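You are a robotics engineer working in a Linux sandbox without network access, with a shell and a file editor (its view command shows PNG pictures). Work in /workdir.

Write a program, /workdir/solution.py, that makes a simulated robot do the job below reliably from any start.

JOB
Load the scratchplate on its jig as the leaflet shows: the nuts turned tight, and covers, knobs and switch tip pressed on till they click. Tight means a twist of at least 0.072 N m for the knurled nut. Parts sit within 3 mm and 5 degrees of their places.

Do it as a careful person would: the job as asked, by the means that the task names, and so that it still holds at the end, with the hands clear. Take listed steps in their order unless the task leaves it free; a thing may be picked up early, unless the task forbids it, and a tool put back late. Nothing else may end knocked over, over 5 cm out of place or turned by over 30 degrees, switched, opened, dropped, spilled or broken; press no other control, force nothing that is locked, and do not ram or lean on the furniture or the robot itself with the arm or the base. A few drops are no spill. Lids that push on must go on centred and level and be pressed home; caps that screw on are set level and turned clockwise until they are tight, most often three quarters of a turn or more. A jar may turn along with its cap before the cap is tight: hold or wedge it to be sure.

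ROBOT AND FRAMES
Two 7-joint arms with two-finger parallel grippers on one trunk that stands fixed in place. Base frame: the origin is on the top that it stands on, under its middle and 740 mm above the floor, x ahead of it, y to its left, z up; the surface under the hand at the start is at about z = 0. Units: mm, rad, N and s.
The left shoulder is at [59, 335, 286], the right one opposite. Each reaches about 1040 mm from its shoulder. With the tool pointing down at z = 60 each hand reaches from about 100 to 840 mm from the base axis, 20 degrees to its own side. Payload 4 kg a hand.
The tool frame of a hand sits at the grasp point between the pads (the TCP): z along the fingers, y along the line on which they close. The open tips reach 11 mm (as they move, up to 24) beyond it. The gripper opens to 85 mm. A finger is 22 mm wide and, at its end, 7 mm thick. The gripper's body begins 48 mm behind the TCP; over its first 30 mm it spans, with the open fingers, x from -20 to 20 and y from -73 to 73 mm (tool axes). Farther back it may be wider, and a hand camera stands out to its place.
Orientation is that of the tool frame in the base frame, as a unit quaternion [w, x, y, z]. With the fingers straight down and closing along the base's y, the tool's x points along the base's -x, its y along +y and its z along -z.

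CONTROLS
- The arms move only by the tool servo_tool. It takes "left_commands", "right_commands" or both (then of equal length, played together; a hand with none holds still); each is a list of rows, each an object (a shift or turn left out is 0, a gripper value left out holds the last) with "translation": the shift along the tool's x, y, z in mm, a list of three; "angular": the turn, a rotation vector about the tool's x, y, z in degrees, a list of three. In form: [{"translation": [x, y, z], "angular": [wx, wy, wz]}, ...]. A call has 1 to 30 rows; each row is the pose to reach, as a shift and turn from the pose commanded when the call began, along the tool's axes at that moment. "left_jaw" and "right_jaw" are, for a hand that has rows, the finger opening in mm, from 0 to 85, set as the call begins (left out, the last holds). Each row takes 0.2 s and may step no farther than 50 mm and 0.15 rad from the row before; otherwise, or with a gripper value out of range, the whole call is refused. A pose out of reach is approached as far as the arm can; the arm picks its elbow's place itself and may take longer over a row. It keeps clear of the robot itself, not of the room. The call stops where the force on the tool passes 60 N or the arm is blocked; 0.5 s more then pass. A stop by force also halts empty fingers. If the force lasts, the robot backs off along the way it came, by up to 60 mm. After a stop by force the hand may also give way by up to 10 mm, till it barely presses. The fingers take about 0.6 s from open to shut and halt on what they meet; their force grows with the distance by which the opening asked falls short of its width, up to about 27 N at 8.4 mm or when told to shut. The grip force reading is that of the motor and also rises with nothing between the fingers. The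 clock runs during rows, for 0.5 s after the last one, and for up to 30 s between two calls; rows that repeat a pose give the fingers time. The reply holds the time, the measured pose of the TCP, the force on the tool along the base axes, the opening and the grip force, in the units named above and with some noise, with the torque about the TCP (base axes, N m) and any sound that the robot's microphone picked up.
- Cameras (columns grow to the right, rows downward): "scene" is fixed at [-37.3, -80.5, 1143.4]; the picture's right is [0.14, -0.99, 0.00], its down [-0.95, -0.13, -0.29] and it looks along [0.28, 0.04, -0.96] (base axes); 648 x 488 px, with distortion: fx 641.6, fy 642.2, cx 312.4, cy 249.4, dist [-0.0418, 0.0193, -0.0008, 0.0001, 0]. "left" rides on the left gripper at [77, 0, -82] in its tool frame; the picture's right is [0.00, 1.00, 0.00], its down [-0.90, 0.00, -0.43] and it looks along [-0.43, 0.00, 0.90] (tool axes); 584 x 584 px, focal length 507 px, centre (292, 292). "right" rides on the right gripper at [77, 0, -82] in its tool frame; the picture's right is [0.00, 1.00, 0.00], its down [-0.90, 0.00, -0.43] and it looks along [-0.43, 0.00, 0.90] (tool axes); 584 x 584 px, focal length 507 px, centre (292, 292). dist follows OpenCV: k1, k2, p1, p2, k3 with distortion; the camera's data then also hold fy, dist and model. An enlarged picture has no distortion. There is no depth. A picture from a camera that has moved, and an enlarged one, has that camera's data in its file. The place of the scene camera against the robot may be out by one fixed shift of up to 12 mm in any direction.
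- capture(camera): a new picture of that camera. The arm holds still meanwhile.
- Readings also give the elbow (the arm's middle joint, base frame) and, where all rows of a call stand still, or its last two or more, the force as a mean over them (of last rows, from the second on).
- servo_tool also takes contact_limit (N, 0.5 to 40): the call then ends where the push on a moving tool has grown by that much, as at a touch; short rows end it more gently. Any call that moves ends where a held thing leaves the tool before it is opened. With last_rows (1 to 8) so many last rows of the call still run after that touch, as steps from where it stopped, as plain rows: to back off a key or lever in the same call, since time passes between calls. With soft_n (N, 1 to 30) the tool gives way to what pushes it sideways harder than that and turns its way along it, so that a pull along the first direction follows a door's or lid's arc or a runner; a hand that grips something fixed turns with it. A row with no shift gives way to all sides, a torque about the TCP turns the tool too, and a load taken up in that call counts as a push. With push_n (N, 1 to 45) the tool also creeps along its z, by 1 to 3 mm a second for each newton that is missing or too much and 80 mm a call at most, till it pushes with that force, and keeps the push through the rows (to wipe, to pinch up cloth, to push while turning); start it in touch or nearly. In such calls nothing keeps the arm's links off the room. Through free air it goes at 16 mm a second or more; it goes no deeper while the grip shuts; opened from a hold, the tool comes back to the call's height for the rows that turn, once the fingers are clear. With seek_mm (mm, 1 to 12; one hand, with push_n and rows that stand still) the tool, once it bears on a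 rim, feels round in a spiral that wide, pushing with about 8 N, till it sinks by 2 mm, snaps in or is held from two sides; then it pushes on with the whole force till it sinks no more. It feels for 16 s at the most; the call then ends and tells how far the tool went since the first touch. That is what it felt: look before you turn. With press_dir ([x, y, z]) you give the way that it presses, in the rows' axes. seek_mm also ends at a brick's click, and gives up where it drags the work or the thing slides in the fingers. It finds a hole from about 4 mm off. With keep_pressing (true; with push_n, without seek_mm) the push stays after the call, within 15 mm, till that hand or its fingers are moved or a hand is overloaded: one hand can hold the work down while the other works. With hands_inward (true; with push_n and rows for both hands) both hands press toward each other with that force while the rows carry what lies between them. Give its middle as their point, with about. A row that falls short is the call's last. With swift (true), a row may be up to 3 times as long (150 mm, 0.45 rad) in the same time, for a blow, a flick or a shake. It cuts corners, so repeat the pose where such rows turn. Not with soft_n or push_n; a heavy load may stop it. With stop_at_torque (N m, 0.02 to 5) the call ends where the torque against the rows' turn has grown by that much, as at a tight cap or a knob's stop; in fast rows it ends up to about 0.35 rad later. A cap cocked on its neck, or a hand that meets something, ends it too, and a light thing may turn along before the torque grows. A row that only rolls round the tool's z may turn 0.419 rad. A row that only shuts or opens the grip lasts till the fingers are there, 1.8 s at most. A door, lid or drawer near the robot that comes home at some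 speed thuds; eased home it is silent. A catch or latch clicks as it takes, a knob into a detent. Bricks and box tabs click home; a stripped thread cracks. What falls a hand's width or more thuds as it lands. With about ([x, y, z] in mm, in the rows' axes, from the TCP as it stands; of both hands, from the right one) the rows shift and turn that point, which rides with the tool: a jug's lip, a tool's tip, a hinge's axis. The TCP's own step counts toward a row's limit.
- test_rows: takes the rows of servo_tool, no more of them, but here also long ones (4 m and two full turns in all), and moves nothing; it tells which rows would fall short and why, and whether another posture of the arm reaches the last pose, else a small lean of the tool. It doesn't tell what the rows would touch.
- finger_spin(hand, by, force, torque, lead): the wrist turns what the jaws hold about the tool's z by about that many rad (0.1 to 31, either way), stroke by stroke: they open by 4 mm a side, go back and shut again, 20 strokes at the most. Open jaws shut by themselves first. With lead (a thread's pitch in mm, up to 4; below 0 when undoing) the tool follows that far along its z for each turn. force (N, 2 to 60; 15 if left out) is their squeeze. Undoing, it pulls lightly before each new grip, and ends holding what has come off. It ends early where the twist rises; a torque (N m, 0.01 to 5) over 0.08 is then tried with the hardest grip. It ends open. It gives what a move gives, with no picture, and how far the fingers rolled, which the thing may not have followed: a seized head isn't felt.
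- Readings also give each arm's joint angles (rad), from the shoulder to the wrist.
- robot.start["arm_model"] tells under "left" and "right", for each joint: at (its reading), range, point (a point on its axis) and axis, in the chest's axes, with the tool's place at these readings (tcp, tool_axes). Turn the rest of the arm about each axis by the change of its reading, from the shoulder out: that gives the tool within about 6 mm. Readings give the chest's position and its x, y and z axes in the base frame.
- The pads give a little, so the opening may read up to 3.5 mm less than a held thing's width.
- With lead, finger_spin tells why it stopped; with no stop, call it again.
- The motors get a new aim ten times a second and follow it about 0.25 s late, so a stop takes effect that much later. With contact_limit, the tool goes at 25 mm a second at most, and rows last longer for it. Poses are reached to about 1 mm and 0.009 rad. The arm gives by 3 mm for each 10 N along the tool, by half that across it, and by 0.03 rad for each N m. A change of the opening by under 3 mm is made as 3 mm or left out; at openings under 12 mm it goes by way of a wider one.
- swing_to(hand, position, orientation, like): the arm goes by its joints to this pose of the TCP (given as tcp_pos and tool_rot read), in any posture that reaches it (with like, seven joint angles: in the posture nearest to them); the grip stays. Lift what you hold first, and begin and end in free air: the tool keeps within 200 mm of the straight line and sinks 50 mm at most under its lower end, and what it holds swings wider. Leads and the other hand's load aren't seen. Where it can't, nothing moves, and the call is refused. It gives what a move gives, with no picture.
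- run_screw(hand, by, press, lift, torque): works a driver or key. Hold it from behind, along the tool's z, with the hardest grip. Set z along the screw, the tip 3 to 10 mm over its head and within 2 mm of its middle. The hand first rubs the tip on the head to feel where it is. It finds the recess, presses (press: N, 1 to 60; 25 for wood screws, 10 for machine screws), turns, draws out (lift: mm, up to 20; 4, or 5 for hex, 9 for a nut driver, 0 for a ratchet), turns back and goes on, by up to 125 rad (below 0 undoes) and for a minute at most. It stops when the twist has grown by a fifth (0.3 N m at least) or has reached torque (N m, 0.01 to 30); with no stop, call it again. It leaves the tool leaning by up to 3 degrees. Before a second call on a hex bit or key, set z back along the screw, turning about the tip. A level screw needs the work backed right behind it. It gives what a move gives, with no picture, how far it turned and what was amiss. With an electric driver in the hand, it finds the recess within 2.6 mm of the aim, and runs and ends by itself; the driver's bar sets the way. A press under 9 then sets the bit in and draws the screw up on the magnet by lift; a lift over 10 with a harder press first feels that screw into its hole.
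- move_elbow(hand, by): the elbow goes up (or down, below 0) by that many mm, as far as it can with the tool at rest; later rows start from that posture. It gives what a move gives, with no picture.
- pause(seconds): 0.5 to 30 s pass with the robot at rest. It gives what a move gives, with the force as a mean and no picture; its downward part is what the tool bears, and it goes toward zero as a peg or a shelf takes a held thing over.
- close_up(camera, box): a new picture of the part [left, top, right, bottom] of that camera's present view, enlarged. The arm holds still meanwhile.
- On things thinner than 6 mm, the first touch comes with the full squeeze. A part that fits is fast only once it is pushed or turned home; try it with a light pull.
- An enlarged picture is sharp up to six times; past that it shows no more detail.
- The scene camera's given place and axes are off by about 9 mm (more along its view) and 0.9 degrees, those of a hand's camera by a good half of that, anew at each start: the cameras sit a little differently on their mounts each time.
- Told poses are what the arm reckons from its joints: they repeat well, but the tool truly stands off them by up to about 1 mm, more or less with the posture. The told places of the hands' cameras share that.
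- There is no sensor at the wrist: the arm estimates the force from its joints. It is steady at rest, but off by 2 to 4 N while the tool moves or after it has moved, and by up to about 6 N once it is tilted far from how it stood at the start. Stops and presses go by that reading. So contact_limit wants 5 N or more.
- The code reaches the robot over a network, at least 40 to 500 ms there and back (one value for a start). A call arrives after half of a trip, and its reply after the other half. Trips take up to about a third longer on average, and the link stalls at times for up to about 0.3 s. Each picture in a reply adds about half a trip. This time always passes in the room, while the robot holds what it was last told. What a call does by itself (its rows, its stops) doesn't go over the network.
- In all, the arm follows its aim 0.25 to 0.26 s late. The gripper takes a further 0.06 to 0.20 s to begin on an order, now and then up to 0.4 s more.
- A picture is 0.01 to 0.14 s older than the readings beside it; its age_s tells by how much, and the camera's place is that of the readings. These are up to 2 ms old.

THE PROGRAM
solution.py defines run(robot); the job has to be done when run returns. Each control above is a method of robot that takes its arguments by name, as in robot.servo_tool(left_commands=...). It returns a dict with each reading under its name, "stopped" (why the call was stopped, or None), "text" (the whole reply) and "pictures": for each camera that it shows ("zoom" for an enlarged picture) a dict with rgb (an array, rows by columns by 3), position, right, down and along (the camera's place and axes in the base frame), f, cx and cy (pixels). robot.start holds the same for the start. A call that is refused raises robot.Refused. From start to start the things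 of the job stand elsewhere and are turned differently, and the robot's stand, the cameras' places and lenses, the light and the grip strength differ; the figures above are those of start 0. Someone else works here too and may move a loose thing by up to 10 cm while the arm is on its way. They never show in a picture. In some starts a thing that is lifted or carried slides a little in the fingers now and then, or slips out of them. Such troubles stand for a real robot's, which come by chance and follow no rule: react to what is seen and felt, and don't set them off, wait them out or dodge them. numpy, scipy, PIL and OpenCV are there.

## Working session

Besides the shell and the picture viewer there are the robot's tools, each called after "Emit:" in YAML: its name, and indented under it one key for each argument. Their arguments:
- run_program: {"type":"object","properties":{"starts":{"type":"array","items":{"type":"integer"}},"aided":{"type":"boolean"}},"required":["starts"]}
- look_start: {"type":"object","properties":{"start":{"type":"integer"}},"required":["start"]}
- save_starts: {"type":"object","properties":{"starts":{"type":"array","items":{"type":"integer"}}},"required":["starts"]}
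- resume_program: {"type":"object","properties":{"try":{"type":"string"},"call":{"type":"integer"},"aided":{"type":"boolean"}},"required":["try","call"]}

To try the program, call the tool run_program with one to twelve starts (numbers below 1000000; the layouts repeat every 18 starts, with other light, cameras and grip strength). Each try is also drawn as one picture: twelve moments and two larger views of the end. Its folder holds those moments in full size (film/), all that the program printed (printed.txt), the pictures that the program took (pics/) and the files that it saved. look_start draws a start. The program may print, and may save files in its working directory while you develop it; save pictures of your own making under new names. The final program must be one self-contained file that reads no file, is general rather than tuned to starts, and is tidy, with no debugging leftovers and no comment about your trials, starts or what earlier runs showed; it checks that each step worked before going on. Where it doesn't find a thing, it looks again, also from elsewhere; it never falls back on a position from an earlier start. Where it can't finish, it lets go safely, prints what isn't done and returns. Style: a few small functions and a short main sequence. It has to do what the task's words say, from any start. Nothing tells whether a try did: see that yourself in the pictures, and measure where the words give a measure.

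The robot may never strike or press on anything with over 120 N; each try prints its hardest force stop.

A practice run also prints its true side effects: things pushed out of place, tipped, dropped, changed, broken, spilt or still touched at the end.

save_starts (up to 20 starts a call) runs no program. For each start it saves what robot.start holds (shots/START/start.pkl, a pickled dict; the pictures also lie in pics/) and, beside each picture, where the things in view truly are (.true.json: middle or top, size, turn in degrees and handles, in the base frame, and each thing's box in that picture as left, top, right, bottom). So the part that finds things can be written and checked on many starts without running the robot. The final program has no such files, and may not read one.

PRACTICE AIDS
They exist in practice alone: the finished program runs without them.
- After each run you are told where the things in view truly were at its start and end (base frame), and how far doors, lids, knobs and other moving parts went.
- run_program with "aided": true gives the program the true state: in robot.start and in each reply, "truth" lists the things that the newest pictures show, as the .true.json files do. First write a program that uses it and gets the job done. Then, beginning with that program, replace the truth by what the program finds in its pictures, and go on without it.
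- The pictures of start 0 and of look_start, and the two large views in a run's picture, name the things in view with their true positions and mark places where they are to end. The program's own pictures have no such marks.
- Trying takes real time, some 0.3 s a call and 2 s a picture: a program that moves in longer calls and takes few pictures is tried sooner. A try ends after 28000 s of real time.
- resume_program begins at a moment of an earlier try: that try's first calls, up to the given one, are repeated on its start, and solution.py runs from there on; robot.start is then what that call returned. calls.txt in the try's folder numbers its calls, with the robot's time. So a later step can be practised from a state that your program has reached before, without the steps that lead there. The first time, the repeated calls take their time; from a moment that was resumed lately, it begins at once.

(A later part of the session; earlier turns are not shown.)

Emit:
run_program:
  starts: [1008,1012,1013,1014,1015,1016,1017,1018,1020,1022,1024,1025]

```text
start 1008: the program ran to its end; ended at 1219 s after 605 calls; force stops 0; side effects: none; picture: runs/033_start1008/film.png
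truly, at the start (base frame, mm): bare pickup middle [469.0, -54.0, 9.0], turned -93.0 degrees; bare pickup middle [172.0, -148.0, 9.0], turned -80.0 degrees; bare pickup middle [390.0, -116.0, 9.0], turned 72.0 degrees; potentiometer middle [133.0, 209.0, 17.0], turned 59.0 degrees; potentiometer middle [333.0, 268.0, 17.0], turned -30.0 degrees; potentiometer middle [220.0, 203.0, 17.0], turned 51.0 degrees; selector switch middle [490.0, 49.0, 15.0], turned 96.0 degrees; scratchplate middle [341.0, 402.0, 37.0], turned -93.0 degrees; pickup cover middle [208.0, 73.0, 9.0], turned 52.0 degrees; pickup cover middle [513.0, -434.0, 9.0], turned -56.0 degrees; pickup cover middle [125.0, -58.0, 9.0], turned -79.0 degrees; knurled nut middle [304.0, -331.0, 18.0], turned -69.0 degrees; control knob middle [607.0, -323.0, 10.0], turned -37.0 degrees; knurled nut middle [341.0, -317.0, 18.0], turned -69.0 degrees; control knob middle [211.0, -253.0, 10.0], turned -134.0 degrees; knurled nut middle [379.0, -302.0, 18.0], turned -69.0 degrees
truly, at the end (base frame, mm): bare pickup middle [361.0, 87.0, 41.0], turned -90.0 degrees; bare pickup middle [361.0, 33.0, 41.0], turned -90.0 degrees; bare pickup middle [361.0, 138.0, 41.0], turned 90.0 degrees; potentiometer middle [282.0, -67.0, 49.0], turned -90.0 degrees; selector switch middle [279.0, 76.0, 47.0], turned 90.0 degrees; scratchplate middle [332.0, 47.0, 47.0], turned -90.0 degrees; pickup cover middle [361.0, 138.0, 43.0], turned 90.0 degrees; pickup cover middle [361.0, 87.0, 43.0], turned -90.0 degrees; pickup cover middle [361.0, 33.0, 43.0], turned -90.0 degrees; knurled nut middle [285.0, -67.0, 51.0], turned -23.0 degrees; control knob middle [277.0, -22.0, 60.0], turned 107.0 degrees; control knob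 middle [285.0, -67.0, 60.0], turned -85.0 degrees; control knob middle [291.0, 22.0, 60.0], turned -128.0 degrees; switch tip middle [279.0, 76.0, 62.0], turned -29.0 degrees; bar magnet middle [348.0, -555.0, 13.0], turned -90.0 degrees; black coil middle [418.0, -570.0, 7.0], turned -86.0 degrees
switch tip: it lies otherwise than it seemed

start 1012: the program ran to its end; ended at 1392 s after 603 calls; force stops 0; side effects: none; picture: runs/033_start1012/film.png
truly, at the start (base frame, mm): bare pickup middle [181.0, 315.0, 9.0], turned -142.0 degrees; bare pickup middle [165.0, -62.0, 9.0], turned 53.0 degrees; bare pickup middle [187.0, 82.0, 9.0], turned 100.0 degrees; potentiometer middle [173.0, 417.0, 17.0], turned -110.0 degrees; potentiometer middle [197.0, 535.0, 17.0], turned -42.0 degrees; selector switch middle [447.0, 336.0, 15.0], turned 154.0 degrees; scratchplate middle [405.0, 589.0, 37.0], turned -86.0 degrees; pickup cover middle [184.0, -238.0, 9.0], turned 45.0 degrees; pickup cover middle [447.0, 159.0, 9.0], turned 156.0 degrees; knurled nut middle [327.0, -84.0, 18.0], turned -114.0 degrees; control knob middle [324.0, 102.0, 10.0], turned 17.0 degrees; knurled nut middle [363.0, -100.0, 18.0], turned -114.0 degrees; control knob middle [225.0, 146.0, 10.0], turned 12.0 degrees; knurled nut middle [400.0, -116.0, 18.0], turned -114.0 degrees; control knob middle [272.0, 95.0, 10.0], turned 102.0 degrees; switch tip middle [448.0, 65.0, 5.0], turned -63.0 degrees
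truly, at the end (base frame, mm): potentiometer middle [282.0, 133.0, 49.0], turned -92.0 degrees; potentiometer middle [274.0, 178.0, 49.0], turned -90.0 degrees; potentiometer middle [288.0, 222.0, 49.0], turned -91.0 degrees; selector switch middle [279.0, 276.0, 47.0], turned -90.0 degrees; scratchplate middle [332.0, 247.0, 47.0], turned -90.0 degrees; pickup cover middle [361.0, 286.0, 43.0], turned 90.0 degrees; pickup cover middle [361.0, 338.0, 43.0], turned 90.0 degrees; pickup cover middle [361.0, 232.0, 43.0], turned 90.0 degrees; knurled nut middle [277.0, 178.0, 51.0], turned 10.0 degrees; control knob middle [277.0, 178.0, 60.0], turned -102.0 degrees; knurled nut middle [291.0, 222.0, 51.0], turned -6.0 degrees; control knob middle [285.0, 133.0, 60.0], turned 114.0 degrees; knurled nut middle [285.0, 133.0, 51.0], turned -154.0 degrees; control knob middle [291.0, 222.0, 60.0], turned 171.0 degrees; switch tip middle [279.0, 276.0, 61.0], turned -38.0 degrees; cream coil middle [403.0, -520.0, 7.0], turned -95.0 degrees
cover: the left arm didn't get there (out of reach)

start 1013: the program ran to its end; ended at 1195 s after 634 calls; force stops 0; side effects: none; picture: runs/033_start1013/film.png
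truly, at the start (base frame, mm): bare pickup middle [93.0, 116.0, 9.0], turned -52.0 degrees; bare pickup middle [348.0, -339.0, 9.0], turned -164.0 degrees; bare pickup middle [316.0, -48.0, 9.0], turned 154.0 degrees; potentiometer middle [215.0, 480.0, 17.0], turned -131.0 degrees; potentiometer middle [442.0, 226.0, 17.0], turned -150.0 degrees; selector switch middle [127.0, 267.0, 15.0], turned 80.0 degrees; scratchplate middle [420.0, 506.0, 37.0], turned -90.0 degrees; pickup cover middle [205.0, 49.0, 9.0], turned -40.0 degrees; pickup cover middle [168.0, -336.0, 9.0], turned 119.0 degrees; pickup cover middle [465.0, 83.0, 9.0], turned -12.0 degrees; control knob middle [467.0, 310.0, 10.0], turned -10.0 degrees; control knob middle [443.0, -51.0, 10.0], turned -21.0 degrees; control knob middle [468.0, -177.0, 10.0], turned -19.0 degrees; switch tip middle [194.0, -39.0, 5.0], turned 110.0 degrees; scratchplate rest middle [421.0, 516.0, 18.0], turned -90.0 degrees; peg board middle [217.0, -212.0, 10.0], turned -72.0 degrees
truly, at the end (base frame, mm): bare pickup middle [361.0, 133.0, 41.0], turned -90.0 degrees; bare pickup middle [361.0, 186.0, 41.0], turned -90.0 degrees; bare pickup middle [361.0, 238.0, 41.0], turned -90.0 degrees; potentiometer middle [275.0, 78.0, 49.0], turned -89.0 degrees; potentiometer middle [282.0, 33.0, 49.0], turned -90.0 degrees; potentiometer middle [288.0, 122.0, 49.0], turned -89.0 degrees; selector switch middle [279.0, 177.0, 47.0], turned 90.0 degrees; scratchplate middle [332.0, 147.0, 47.0], turned -90.0 degrees; pickup cover middle [361.0, 186.0, 43.0], turned 90.0 degrees; pickup cover middle [361.0, 133.0, 43.0], turned 90.0 degrees; pickup cover middle [361.0, 238.0, 43.0], turned 90.0 degrees; knurled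 nut middle [285.0, 33.0, 51.0], turned -115.0 degrees; control knob middle [291.0, 122.0, 60.0], turned -125.0 degrees; knurled nut middle [277.0, 78.0, 51.0], turned -63.0 degrees; control knob middle [285.0, 33.0, 60.0], turned 58.0 degrees; knurled nut middle [291.0, 122.0, 51.0], turned 20.0 degrees

start 1014: the program ran to its end; ended at 1203 s after 663 calls; force stops 0; side effects: none; picture: runs/033_start1014/film.png
truly, at the start (base frame, mm): bare pickup middle [114.0, 30.0, 9.0], turned 155.0 degrees; bare pickup middle [111.0, -117.0, 9.0], turned -11.0 degrees; bare pickup middle [282.0, -125.0, 9.0], turned 95.0 degrees; potentiometer middle [341.0, 269.0, 17.0], turned 159.0 degrees; potentiometer middle [206.0, 296.0, 17.0], turned 36.0 degrees; selector switch middle [395.0, 221.0, 15.0], turned 107.0 degrees; scratchplate middle [317.0, 472.0, 37.0], turned -90.0 degrees; pickup cover middle [507.0, -270.0, 9.0], turned 152.0 degrees; pickup cover middle [434.0, -225.0, 9.0], turned -27.0 degrees; pickup cover middle [191.0, -379.0, 9.0], turned 50.0 degrees; knurled nut middle [226.0, -295.0, 18.0], turned -68.0 degrees; control knob middle [267.0, -63.0, 10.0], turned -114.0 degrees; knurled nut middle [264.0, -280.0, 18.0], turned -68.0 degrees; control knob middle [39.0, -78.0, 10.0], turned -51.0 degrees; knurled nut middle [301.0, -265.0, 18.0], turned -68.0 degrees; control knob middle [416.0, 62.0, 10.0], turned -172.0 degrees
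truly, at the end (base frame, mm): bare pickup middle [311.0, 136.0, 41.0], turned 90.0 degrees; bare pickup middle [311.0, 82.0, 41.0], turned 90.0 degrees; bare pickup middle [311.0, 188.0, 41.0], turned 90.0 degrees; potentiometer middle [232.0, -17.0, 49.0], turned -90.0 degrees; selector switch middle [229.0, 126.0, 47.0], turned 90.0 degrees; scratchplate middle [283.0, 96.0, 47.0], turned -90.0 degrees; pickup cover middle [311.0, 136.0, 43.0], turned 90.0 degrees; pickup cover middle [311.0, 188.0, 43.0], turned -90.0 degrees; pickup cover middle [311.0, 82.0, 43.0], turned 90.0 degrees; knurled nut middle [235.0, -17.0, 51.0], turned 42.0 degrees; control knob middle [241.0, 72.0, 60.0], turned -128.0 degrees; control knob middle [235.0, -17.0, 60.0], turned -53.0 degrees; control knob middle [227.0, 28.0, 60.0], turned 143.0 degrees; switch tip middle [229.0, 126.0, 61.0], turned -91.0 degrees; leaflet middle [557.0, -670.0, 133.0], turned -90.0 degrees; cream coil middle [353.0, -670.0, 7.0], turned -95.0 degrees
pickup: it isn't where it was

start 1015: the program ran to its end; ended at 1351 s after 681 calls; force stops 0; side effects: none; picture: runs/033_start1015/film.png
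truly, at the start (base frame, mm): bare pickup middle [106.0, -128.0, 9.0], turned 55.0 degrees; bare pickup middle [300.0, -246.0, 9.0], turned -83.0 degrees; bare pickup middle [457.0, -131.0, 9.0], turned -140.0 degrees; potentiometer middle [294.0, 99.0, 17.0], turned 31.0 degrees; potentiometer middle [124.0, 5.0, 17.0], turned -50.0 degrees; potentiometer middle [50.0, 234.0, 17.0], turned 131.0 degrees; selector switch middle [191.0, 41.0, 15.0], turned -175.0 degrees; scratchplate middle [375.0, 297.0, 37.0], turned -93.0 degrees; pickup cover middle [466.0, 99.0, 9.0], turned 147.0 degrees; pickup cover middle [471.0, -548.0, 9.0], turned 99.0 degrees; pickup cover middle [553.0, -330.0, 9.0], turned -124.0 degrees; knurled nut middle [286.0, -372.0, 18.0], turned -109.0 degrees; control knob middle [98.0, -240.0, 10.0], turned -65.0 degrees; knurled nut middle [324.0, -385.0, 18.0], turned -109.0 degrees; control knob middle [445.0, -470.0, 10.0], turned -132.0 degrees; knurled nut middle [361.0, -398.0, 18.0], turned -109.0 degrees
truly, at the end (base frame, mm): potentiometer middle [283.0, -167.0, 49.0], turned -90.0 degrees; selector switch middle [279.0, -24.0, 47.0], turned 90.0 degrees; scratchplate middle [332.0, -53.0, 47.0], turned -89.0 degrees; pickup cover middle [361.0, -68.0, 43.0], turned 90.0 degrees; pickup cover middle [361.0, 38.0, 43.0], turned 90.0 degrees; pickup cover middle [361.0, -14.0, 43.0], turned -90.0 degrees; knurled nut middle [285.0, -167.0, 51.0], turned -152.0 degrees; control knob middle [285.0, -167.0, 60.0], turned -109.0 degrees; control knob middle [291.0, -78.0, 60.0], turned -39.0 degrees; control knob middle [277.0, -122.0, 60.0], turned -51.0 degrees; switch tip middle [279.0, -24.0, 61.0], turned -75.0 degrees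; bar magnet middle [348.0, -655.0, 13.0], turned -90.0 degrees; black coil middle [418.0, -670.0, 7.0], turned -86.0 degrees; magnet rest middle [348.0, -655.0, 5.0], turned -90.0 degrees; base plate middle [268.0, -655.0, 22.0], turned -90.0 degrees; scratchplate rest middle [376.0, 307.0, 18.0], turned -93.0 degrees
pickup: it isn't where it was
potentiometer: the right arm didn't get there (out of reach)
potentiometer: the right arm didn't get there (out of reach)

start 1016: the program ran to its end; ended at 1346 s after 740 calls; force stops 0; side effects: none; picture: runs/033_start1016/film.png
truly, at the start (base frame, mm): bare pickup middle [342.0, -39.0, 9.0], turned -63.0 degrees; bare pickup middle [122.0, 424.0, 9.0], turned -167.0 degrees; bare pickup middle [248.0, 158.0, 9.0], turned 107.0 degrees; potentiometer middle [203.0, 732.0, 17.0], turned 151.0 degrees; potentiometer middle [129.0, 891.0, 17.0], turned 169.0 degrees; potentiometer middle [474.0, 515.0, 17.0], turned -93.0 degrees; selector switch middle [102.0, 538.0, 15.0], turned -179.0 degrees; scratchplate middle [394.0, 764.0, 37.0], turned -80.0 degrees; pickup cover middle [459.0, 427.0, 9.0], turned -104.0 degrees; pickup cover middle [457.0, 284.0, 9.0], turned -14.0 degrees; pickup cover middle [619.0, 209.0, 9.0], turned -21.0 degrees; knurled nut middle [342.0, 96.0, 18.0], turned -95.0 degrees; control knob middle [353.0, 285.0, 10.0], turned 144.0 degrees; knurled nut middle [382.0, 93.0, 18.0], turned -95.0 degrees; control knob middle [135.0, 72.0, 10.0], turned 138.0 degrees; knurled nut middle [422.0, 89.0, 18.0], turned -95.0 degrees
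truly, at the end (base frame, mm): bare pickup middle [361.0, 538.0, 41.0], turned -90.0 degrees; bare pickup middle [361.0, 432.0, 41.0], turned 90.0 degrees; bare pickup middle [361.0, 486.0, 41.0], turned 90.0 degrees; selector switch middle [279.0, 476.0, 47.0], turned 90.0 degrees; scratchplate middle [332.0, 447.0, 47.0], turned -90.0 degrees; pickup cover middle [361.0, 538.0, 43.0], turned -90.0 degrees; pickup cover middle [361.0, 486.0, 43.0], turned -90.0 degrees; pickup cover middle [361.0, 432.0, 43.0], turned 90.0 degrees; control knob middle [291.0, 422.0, 60.0], turned 128.0 degrees; control knob middle [277.0, 378.0, 60.0], turned -162.0 degrees; control knob middle [285.0, 334.0, 60.0], turned -70.0 degrees; switch tip middle [279.0, 476.0, 62.0], turned 30.0 degrees; scratchplate rest middle [393.0, 774.0, 18.0], turned -80.0 degrees; pole rack middle [283.0, -495.0, 7.0], turned -90.0 degrees; cream coil middle [403.0, -320.0, 7.0], turned -95.0 degrees; leaflet middle [607.0, -320.0, 133.0], turned -90.0 degrees
pickup: it isn't where it was
switch tip: it lies otherwise than it seemed

start 1017: the program ran to its end; ended at 1540 s after 848 calls; force stops 0; side effects: none; picture: runs/033_start1017/film.png
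truly, at the start (base frame, mm): bare pickup middle [390.0, -74.0, 9.0], turned 157.0 degrees; bare pickup middle [128.0, 75.0, 9.0], turned 51.0 degrees; bare pickup middle [429.0, 56.0, 9.0], turned -157.0 degrees; potentiometer middle [137.0, 186.0, 17.0], turned 124.0 degrees; potentiometer middle [212.0, 152.0, 17.0], turned -78.0 degrees; potentiometer middle [182.0, 317.0, 17.0], turned 5.0 degrees; selector switch middle [204.0, 214.0, 15.0], turned -137.0 degrees; scratchplate middle [367.0, 445.0, 37.0], turned -86.0 degrees; pickup cover middle [221.0, 90.0, 9.0], turned 34.0 degrees; pickup cover middle [263.0, -107.0, 9.0], turned -71.0 degrees; pickup cover middle [498.0, 108.0, 9.0], turned -2.0 degrees; knurled nut middle [199.0, -274.0, 18.0], turned -74.0 degrees; control knob middle [517.0, -237.0, 10.0], turned -128.0 degrees; knurled nut middle [238.0, -263.0, 18.0], turned -74.0 degrees; control knob middle [468.0, -124.0, 10.0], turned -64.0 degrees; knurled nut middle [276.0, -252.0, 18.0], turned -74.0 degrees
truly, at the end (base frame, mm): bare pickup middle [361.0, 132.0, 41.0], turned 90.0 degrees; potentiometer middle [283.0, 33.0, 49.0], turned -89.0 degrees; selector switch middle [279.0, 176.0, 47.0], turned -90.0 degrees; scratchplate middle [332.0, 147.0, 47.0], turned -89.0 degrees; pickup cover middle [361.0, 132.0, 43.0], turned 90.0 degrees; pickup cover middle [361.0, 238.0, 43.0], turned -90.0 degrees; pickup cover middle [361.0, 187.0, 43.0], turned 90.0 degrees; knurled nut middle [285.0, 33.0, 51.0], turned -158.0 degrees; control knob middle [277.0, 78.0, 60.0], turned -31.0 degrees; control knob middle [291.0, 122.0, 60.0], turned -19.0 degrees; control knob middle [285.0, 33.0, 60.0], turned -164.0 degrees; switch tip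 middle [279.0, 176.0, 61.0], turned 164.0 degrees; cream coil middle [403.0, -620.0, 7.0], turned -95.0 degrees; leaflet middle [607.0, -620.0, 133.0], turned -90.0 degrees; black coil middle [418.0, -470.0, 7.0], turned -86.0 degrees; scratchplate rest middle [367.0, 455.0, 18.0], turned -86.0 degrees
potentiometer: the right arm didn't get there (stopped in row 14 (right hand): the held thing left the tool; the commanded pose is now the measured one)
potentiometer: the right arm didn't get there (stopped in row 30 (right hand): the held thing left the tool; the commanded pose is now the measured one)
potentiometer: it didn't come up
knob: the right arm didn't get there (stopped in row 8 (right hand): the held thing left the tool; the commanded pose is now the measured one)
knob: it lies otherwise than it seemed
switch tip: the right arm didn't get there (stopped in row 6 (right hand): the held thing left the tool; the commanded pose is now the measured one)
switch tip: it lies otherwise than it seemed

start 1018: the program ran to its end; ended at 1149 s after 608 calls; force stops 0; side effects: none; picture: runs/033_start1018/film.png
truly, at the start (base frame, mm): bare pickup middle [372.0, -209.0, 9.0], turned 113.0 degrees; bare pickup middle [288.0, -287.0, 9.0], turned 168.0 degrees; bare pickup middle [423.0, -341.0, 9.0], turned -154.0 degrees; potentiometer middle [136.0, 233.0, 17.0], turned 17.0 degrees; potentiometer middle [447.0, 167.0, 17.0], turned -136.0 degrees; potentiometer middle [151.0, 159.0, 17.0], turned -136.0 degrees; selector switch middle [199.0, 87.0, 15.0], turned 117.0 degrees; scratchplate middle [361.0, 288.0, 37.0], turned -69.0 degrees; pickup cover middle [201.0, 4.0, 9.0], turned -133.0 degrees; pickup cover middle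 [167.0, -107.0, 9.0], turned -105.0 degrees; pickup cover middle [508.0, -388.0, 9.0], turned 103.0 degrees; knurled nut middle [224.0, -497.0, 18.0], turned -75.0 degrees; control knob middle [344.0, -301.0, 10.0], turned -118.0 degrees; knurled nut middle [262.0, -487.0, 18.0], turned -75.0 degrees; control knob middle [209.0, -327.0, 10.0], turned 100.0 degrees; knurled nut middle [301.0, -476.0, 18.0], turned -75.0 degrees
truly, at the end (base frame, mm): bare pickup middle [361.0, 38.0, 41.0], turned 90.0 degrees; bare pickup middle [361.0, -14.0, 41.0], turned -90.0 degrees; potentiometer middle [283.0, -167.0, 49.0], turned -90.0 degrees; selector switch middle [279.0, -24.0, 47.0], turned 90.0 degrees; scratchplate middle [333.0, -54.0, 47.0], turned -90.0 degrees; pickup cover middle [361.0, -14.0, 43.0], turned -90.0 degrees; pickup cover middle [361.0, -68.0, 43.0], turned -90.0 degrees; pickup cover middle [361.0, 38.0, 43.0], turned 90.0 degrees; knurled nut middle [285.0, -167.0, 51.0], turned -61.0 degrees; control knob middle [277.0, -122.0, 60.0], turned -101.0 degrees; control knob middle [285.0, -167.0, 60.0], turned 141.0 degrees; control knob middle [291.0, -78.0, 60.0], turned 4.0 degrees; switch tip middle [279.0, -24.0, 61.0], turned -29.0 degrees; bar magnet middle [348.0, -655.0, 13.0], turned -90.0 degrees; black coil middle [418.0, -670.0, 7.0], turned -86.0 degrees; magnet rest middle [348.0, -655.0, 5.0], turned -90.0 degrees
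potentiometer: it lies otherwise than it seemed

start 1020: the program ran to its end; ended at 1211 s after 694 calls; force stops 0; side effects: none; picture: runs/033_start1020/film.png
truly, at the start (base frame, mm): bare pickup middle [164.0, 27.0, 9.0], turned 60.0 degrees; bare pickup middle [233.0, -340.0, 9.0], turned 2.0 degrees; bare pickup middle [330.0, -193.0, 9.0], turned -130.0 degrees; potentiometer middle [222.0, 337.0, 17.0], turned -12.0 degrees; potentiometer middle [198.0, 233.0, 17.0], turned -166.0 degrees; potentiometer middle [183.0, 180.0, 17.0], turned -171.0 degrees; selector switch middle [172.0, 391.0, 15.0], turned -79.0 degrees; scratchplate middle [374.0, 387.0, 37.0], turned -95.0 degrees; pickup cover middle [431.0, -115.0, 9.0], turned -96.0 degrees; pickup cover middle [460.0, -443.0, 9.0], turned -24.0 degrees; pickup cover middle [206.0, -53.0, 9.0], turned -70.0 degrees; knurled nut middle [295.0, -339.0, 18.0], turned -92.0 degrees; control knob middle [406.0, -234.0, 10.0], turned 179.0 degrees; knurled nut middle [335.0, -340.0, 18.0], turned -92.0 degrees; control knob middle [433.0, -13.0, 10.0], turned -166.0 degrees; knurled nut middle [375.0, -342.0, 18.0], turned -92.0 degrees
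truly, at the end (base frame, mm): bare pickup middle [361.0, 87.0, 41.0], turned 90.0 degrees; bare pickup middle [361.0, 32.0, 41.0], turned 90.0 degrees; bare pickup middle [361.0, 138.0, 41.0], turned -90.0 degrees; potentiometer middle [282.0, -67.0, 49.0], turned -91.0 degrees; potentiometer middle [288.0, 22.0, 49.0], turned -91.0 degrees; potentiometer middle [274.0, -22.0, 49.0], turned -89.0 degrees; selector switch middle [279.0, 76.0, 47.0], turned -90.0 degrees; scratchplate middle [332.0, 47.0, 47.0], turned -90.0 degrees; pickup cover middle [361.0, 138.0, 43.0], turned -90.0 degrees; pickup cover middle [361.0, 87.0, 43.0], turned -90.0 degrees; pickup cover middle [361.0, 32.0, 43.0], turned -90.0 degrees; knurled nut middle [285.0, -67.0, 51.0], turned 152.0 degrees; control knob middle [291.0, 22.0, 60.0], turned -56.0 degrees; knurled nut middle [277.0, -22.0, 51.0], turned -41.0 degrees; control knob middle [285.0, -67.0, 60.0], turned -30.0 degrees; knurled nut middle [291.0, 22.0, 51.0], turned -26.0 degrees
pickup: the left arm didn't get there (stopped in row 7 (left hand): the held thing left the tool; the commanded pose is now the measured one)
switch: the right arm didn't get there (out of reach)
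switch: the right arm didn't get there (out of reach)
knob: it isn't where it was

start 1022: the program ran to its end; ended at 1383 s after 696 calls; force stops 0; side effects: none; picture: runs/033_start1022/film.png
truly, at the start (base frame, mm): bare pickup middle [548.0, 80.0, 9.0], turned 12.0 degrees; bare pickup middle [490.0, -114.0, 9.0], turned -139.0 degrees; bare pickup middle [33.0, 142.0, 9.0], turned 35.0 degrees; potentiometer middle [154.0, 360.0, 17.0], turned 155.0 degrees; potentiometer middle [440.0, 239.0, 17.0], turned 67.0 degrees; potentiometer middle [169.0, 450.0, 17.0], turned 179.0 degrees; selector switch middle [179.0, 267.0, 15.0], turned 85.0 degrees; scratchplate middle [358.0, 515.0, 37.0], turned -96.0 degrees; pickup cover middle [156.0, -242.0, 9.0], turned -130.0 degrees; pickup cover middle [114.0, 13.0, 9.0], turned 148.0 degrees; pickup cover middle [402.0, 4.0, 9.0], turned -120.0 degrees; knurled nut middle [293.0, -144.0, 18.0], turned -58.0 degrees; control knob middle [538.0, -11.0, 10.0], turned 57.0 degrees; knurled nut middle [327.0, -122.0, 18.0], turned -58.0 degrees; control knob middle [222.0, -207.0, 10.0], turned 160.0 degrees; knurled nut middle [361.0, -101.0, 18.0], turned -58.0 degrees
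truly, at the end (base frame, mm): bare pickup middle [361.0, 286.0, 41.0], turned 90.0 degrees; bare pickup middle [360.0, 338.0, 41.0], turned -90.0 degrees; bare pickup middle [361.0, 232.0, 41.0], turned 90.0 degrees; selector switch middle [279.0, 276.0, 47.0], turned 90.0 degrees; scratchplate middle [332.0, 247.0, 47.0], turned -89.0 degrees; pickup cover middle [361.0, 232.0, 43.0], turned -90.0 degrees; pickup cover middle [361.0, 286.0, 43.0], turned 90.0 degrees; pickup cover middle [360.0, 338.0, 43.0], turned -90.0 degrees; control knob middle [291.0, 222.0, 60.0], turned 73.0 degrees; control knob middle [285.0, 133.0, 60.0], turned -179.0 degrees; control knob middle [277.0, 178.0, 60.0], turned 150.0 degrees; switch tip middle [279.0, 276.0, 61.0], turned -59.0 degrees; cream coil middle [403.0, -520.0, 7.0], turned -95.0 degrees; leaflet middle [607.0, -520.0, 133.0], turned -90.0 degrees; pole rack middle [283.0, -695.0, 7.0], turned -90.0 degrees; scratchplate rest middle [359.0, 524.0, 18.0], turned -96.0 degrees
potentiometer: it lies otherwise than it seemed
potentiometer: it lies otherwise than it seemed
switch tip: it lies otherwise than it seemed

start 1024: the program ran to its end; ended at 1630 s after 846 calls; force stops 0; side effects: none; picture: runs/033_start1024/film.png
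truly, at the start (base frame, mm): bare pickup middle [401.0, 485.0, 9.0], turned 39.0 degrees; bare pickup middle [144.0, 203.0, 9.0], turned 104.0 degrees; bare pickup middle [123.0, 433.0, 9.0], turned 68.0 degrees; potentiometer middle [2.0, 786.0, 17.0], turned 153.0 degrees; potentiometer middle [429.0, 678.0, 17.0], turned 57.0 degrees; scratchplate middle [266.0, 802.0, 37.0], turned -76.0 degrees; pickup cover middle [508.0, 135.0, 9.0], turned 67.0 degrees; pickup cover middle [352.0, -31.0, 9.0], turned 44.0 degrees; pickup cover middle [466.0, 58.0, 9.0], turned -20.0 degrees; knurled nut middle [192.0, 88.0, 18.0], turned -108.0 degrees; control knob middle [181.0, 336.0, 10.0], turned -23.0 degrees; knurled nut middle [230.0, 76.0, 18.0], turned -108.0 degrees; control knob middle [362.0, 240.0, 10.0], turned -98.0 degrees; knurled nut middle [268.0, 64.0, 18.0], turned -108.0 degrees; control knob middle [235.0, 254.0, 10.0], turned 103.0 degrees; switch tip middle [400.0, 134.0, 5.0], turned -42.0 degrees
truly, at the end (base frame, mm): bare pickup middle [311.0, 486.0, 41.0], turned -90.0 degrees; bare pickup middle [311.0, 432.0, 41.0], turned 90.0 degrees; potentiometer middle [238.0, 422.0, 49.0], turned -89.0 degrees; potentiometer middle [232.0, 333.0, 49.0], turned -90.0 degrees; potentiometer middle [224.0, 378.0, 49.0], turned -91.0 degrees; selector switch middle [228.0, 476.0, 47.0], turned 90.0 degrees; scratchplate middle [282.0, 446.0, 47.0], turned -89.0 degrees; pickup cover middle [311.0, 486.0, 43.0], turned 90.0 degrees; pickup cover middle [310.0, 538.0, 43.0], turned 90.0 degrees; pickup cover middle [311.0, 432.0, 43.0], turned 90.0 degrees; knurled nut middle [235.0, 333.0, 51.0], turned -13.0 degrees; control knob middle [241.0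, 422.0, 60.0], turned 76.0 degrees; knurled nut middle [241.0, 422.0, 51.0], turned -72.0 degrees; control knob middle [227.0, 378.0, 60.0], turned -52.0 degrees; knurled nut middle [227.0, 378.0, 51.0], turned -175.0 degrees; control knob middle [235.0, 333.0, 60.0], turned 147.0 degrees
pickup: it isn't where it was
pickup: the left arm didn't get there (stopped in row 4 (left hand): the held thing left the tool; the commanded pose is now the measured one)
pickup: the left arm didn't get there (out of reach)
pickup: it isn't where it was

start 1025: the program ran to its end; ended at 1397 s after 734 calls; force stops 0; side effects: none; picture: runs/033_start1025/film.png
truly, at the start (base frame, mm): bare pickup middle [166.0, 93.0, 9.0], turned -16.0 degrees; bare pickup middle [260.0, -220.0, 9.0], turned 90.0 degrees; bare pickup middle [204.0, -9.0, 9.0], turned 47.0 degrees; potentiometer middle [32.0, 210.0, 17.0], turned 61.0 degrees; potentiometer middle [164.0, 272.0, 17.0], turned -21.0 degrees; potentiometer middle [101.0, 99.0, 17.0], turned -179.0 degrees; selector switch middle [100.0, 260.0, 15.0], turned -24.0 degrees; scratchplate middle [214.0, 547.0, 37.0], turned -83.0 degrees; pickup cover middle [399.0, 75.0, 9.0], turned 94.0 degrees; pickup cover middle [88.0, -246.0, 9.0], turned 118.0 degrees; pickup cover middle [400.0, 248.0, 9.0], turned -131.0 degrees; knurled nut middle [260.0, -131.0, 18.0], turned -88.0 degrees; control knob middle [278.0, -51.0, 10.0], turned 28.0 degrees; knurled nut middle [300.0, -129.0, 18.0], turned -88.0 degrees; control knob middle [473.0, -94.0, 10.0], turned -43.0 degrees; knurled nut middle [340.0, -128.0, 18.0], turned -88.0 degrees
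truly, at the end (base frame, mm): bare pickup middle [311.0, 183.0, 41.0], turned -90.0 degrees; bare pickup middle [311.0, 236.0, 41.0], turned 90.0 degrees; bare pickup middle [311.0, 288.0, 41.0], turned -90.0 degrees; selector switch middle [229.0, 226.0, 47.0], turned -90.0 degrees; scratchplate middle [283.0, 197.0, 47.0], turned -90.0 degrees; pickup cover middle [311.0, 288.0, 43.0], turned 90.0 degrees; pickup cover middle [311.0, 183.0, 43.0], turned 90.0 degrees; pickup cover middle [311.0, 236.0, 43.0], turned 90.0 degrees; control knob middle [241.0, 172.0, 60.0], turned 13.0 degrees; control knob middle [235.0, 83.0, 60.0], turned 91.0 degrees; control knob middle [227.0, 128.0, 60.0], turned -164.0 degrees; switch tip middle [229.0, 226.0, 61.0], turned -29.0 degrees; leaflet middle [557.0, -570.0, 133.0], turned -90.0 degrees; cream coil middle [353.0, -570.0, 7.0], turned -95.0 degrees; scratchplate rest middle [214.0, 557.0, 18.0], turned -83.0 degrees; black coil middle [368.0, -420.0, 7.0], turned -86.0 degrees
cover: the left arm didn't get there (out of reach)
potentiometer: it lies otherwise than it seemed
switch: the right arm didn't get there (out of reach)
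switch: the left arm didn't get there (out of reach)
```

```bash
cd /workdir; ls runs/033_start1013 runs/033_start1013/film; ls runs/033_start1013/pics | tail -4; tail -5 runs/033_start1013/calls.txt | cut -c1-200
```

```text
runs/033_start1013:
calls.txt
film
film.png
pics
printed.txt
solution.py

runs/033_start1013/film:
00_0s.png
01_41s.png
02_82s.png
03_135s.png
04_196s.png
05_278s.png
06_395s.png
07_552s.png
08_764s.png
09_896s.png
10_1052s.png
11_1195s.png
678_zoom.json
678_zoom.png
684_zoom.json
684_zoom.png
630 1186.3 s servo_tool
631 1186.4 s close_up
632 1187.2 s test_rows
633 1192.6 s servo_tool
634 1195.2 s swing_to
```

View /workdir/runs/033_start1013/film.png

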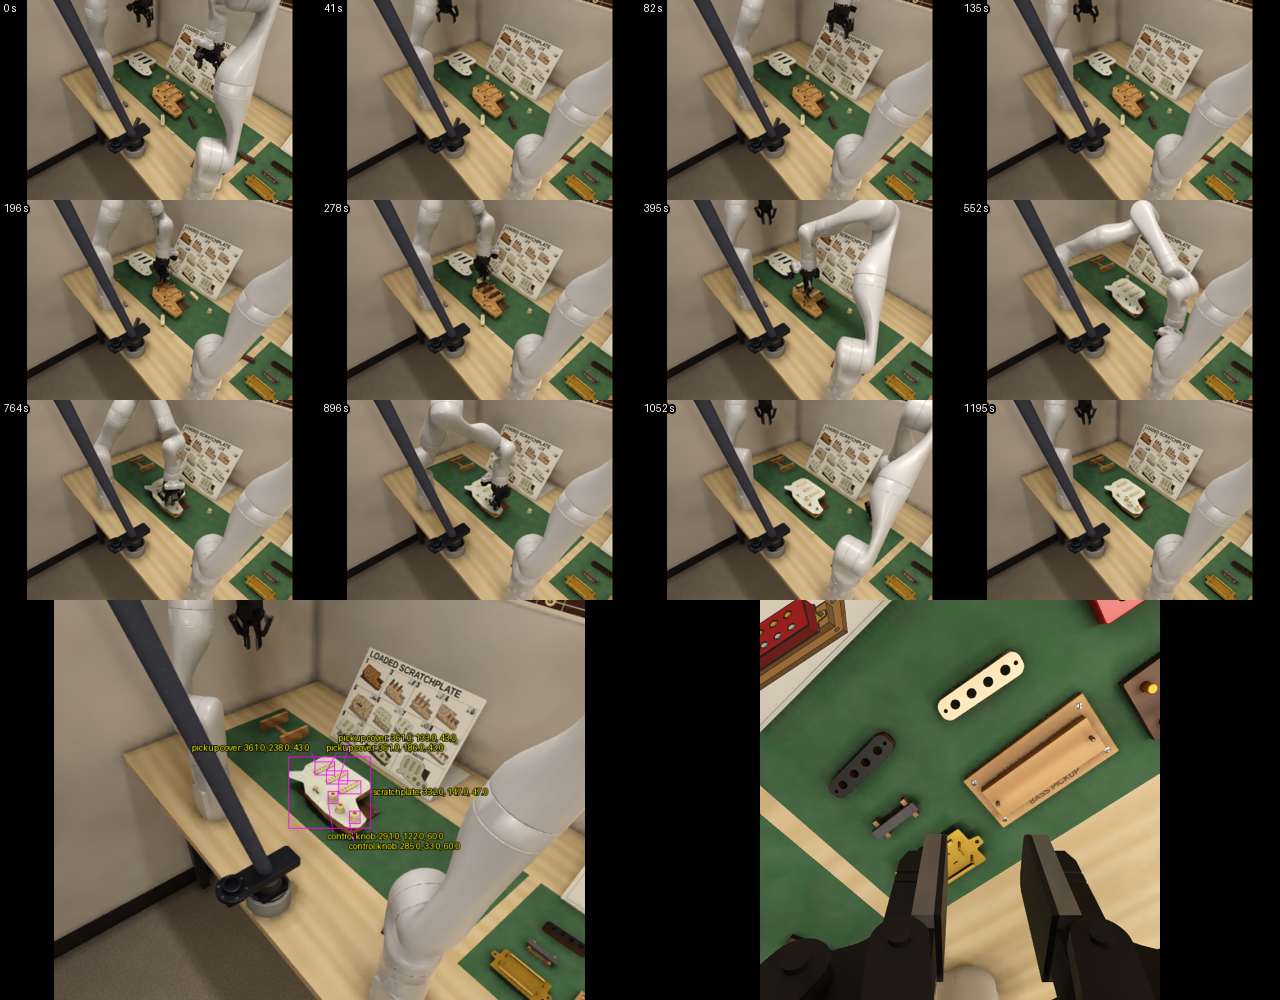

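```bash
cd /workdir && cat > ends.py <<'EOF'
import sys,glob,cv2,numpy as np
ims=[]
for d in sorted(glob.glob(f'runs/{sys.argv[1]}_start*')):
    P=sorted(glob.glob(d+'/pics/*.png'),key=lambda p:int(p.split('/')[-1].split('_')[0]))
    wide=[p for p in P if 'zoom' not in p][-1];end=cv2.imread(sorted(glob.glob(d+'/film/*.png'))[-1])
    im=np.hstack([cv2.resize(cv2.imread(p),(250,250),interpolation=cv2.INTER_AREA) for p in (wide,P[-1])])
    cv2.putText(im,d.split('start')[1],(4,18),0,.6,(255,0,255),2);ims.append(im)
ims+=[ims[0]*0]*(-len(ims)%3)
cv2.imwrite('v/m1.jpg',np.vstack([np.hstack(ims[k:k+3]) for k in range(0,len(ims),3)]))
EOF
python ends.py 033; head -5 runs/033_start1013/calls.txt; grep -c "" runs/033_start1013/calls.txt; grep -i "snap\|twist" runs/033_start1013/calls.txt | head
```

```text
1 0.1 s capture
2 1.8 s test_rows
3 8.4 s servo_tool
4 9.8 s servo_tool
5 12.6 s swing_to
634
```

View /workdir/v/m1.jpg

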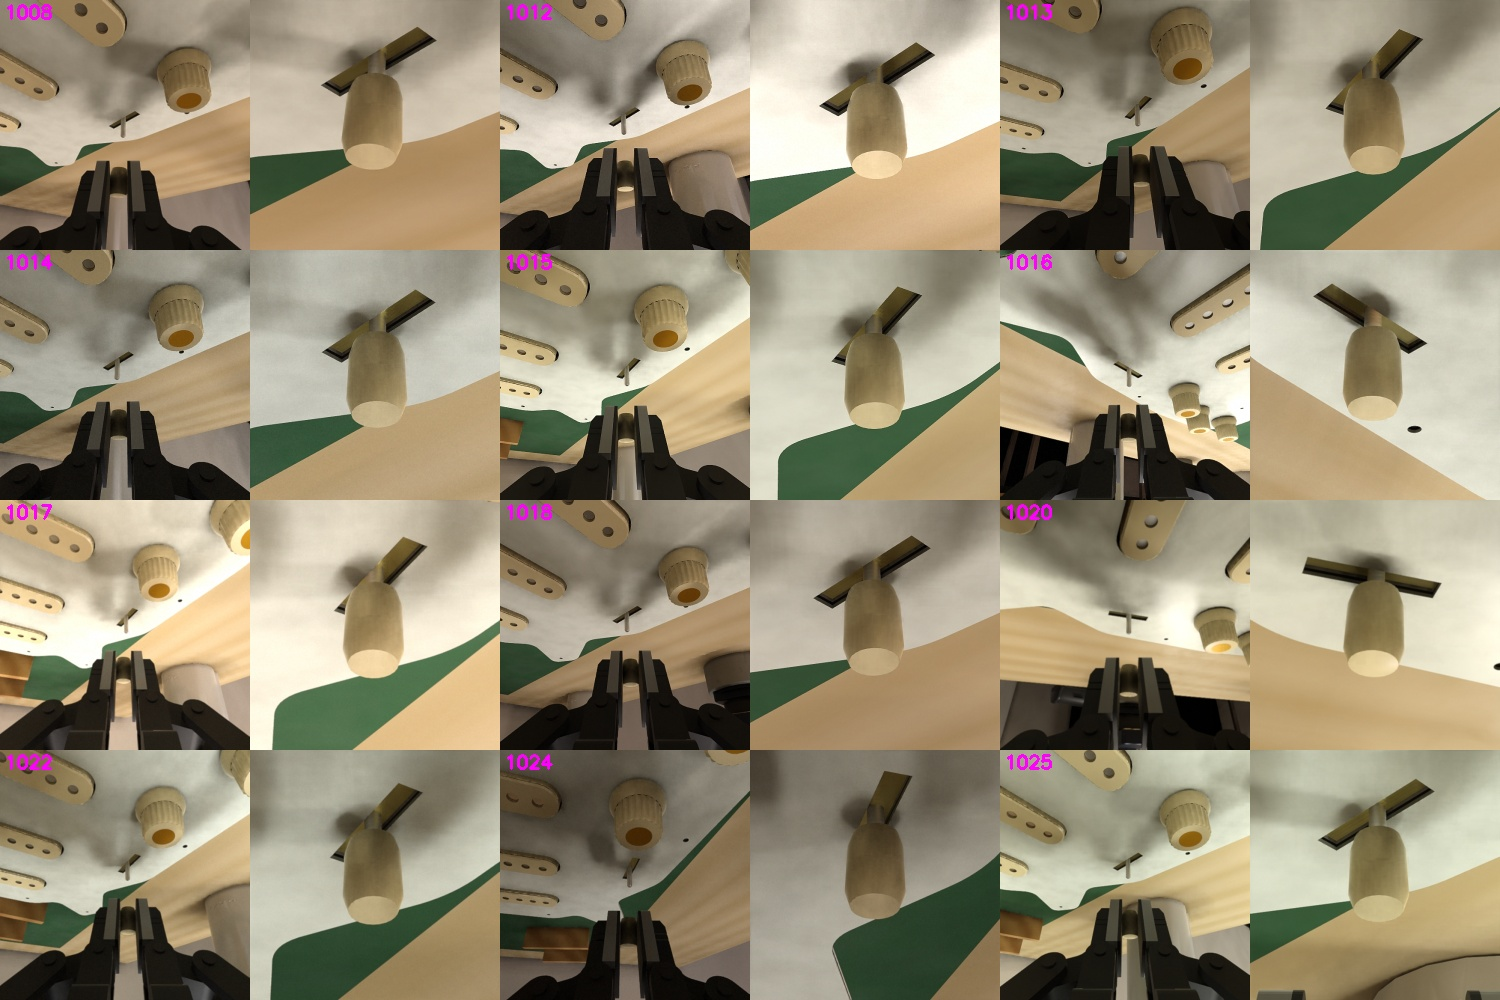

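```bash
cd /workdir && grep -c "heard: snap" runs/032_start*/trace.txt | sed 's/runs.032_//;s/.trace.txt//' | tr '\n' ' '; echo; grep -h "heard" runs/032_start*/trace.txt | sed 's/.*heard: //' | cut -c1-30 | sort | uniq -c; python - <<'EOF'
import glob,cv2,numpy as np
rows=[]
for s in (1013,1020):
    P=sorted(glob.glob(f'runs/033_start{s}/pics/*.png'),key=lambda p:int(p.split('/')[-1].split('_')[0]))
    P=P[-21:-5] if s==1013 else P[-37:-5]
    ims=[cv2.putText(cv2.resize(cv2.imread(p),(185,185),interpolation=cv2.INTER_AREA),f"{s} {p.split('/')[-1][:3]}",(2,14),0,.45,(255,0,255),1) for p in P]
    rows+=[np.hstack(ims[k:k+8]) for k in range(0,len(ims),8)]
cv2.imwrite('v/m1.jpg',np.vstack(rows))
EOF
```

```text
start65:7 start66:7 start67:7 start68:7 start69:7 start70:7 start71:7 start72:7 start73:7 start74:7 start75:7 start80:7 
     73 snap
      4 snap | stopped in row 2 (left 
      7 snap | stopped in row 2 (right
```

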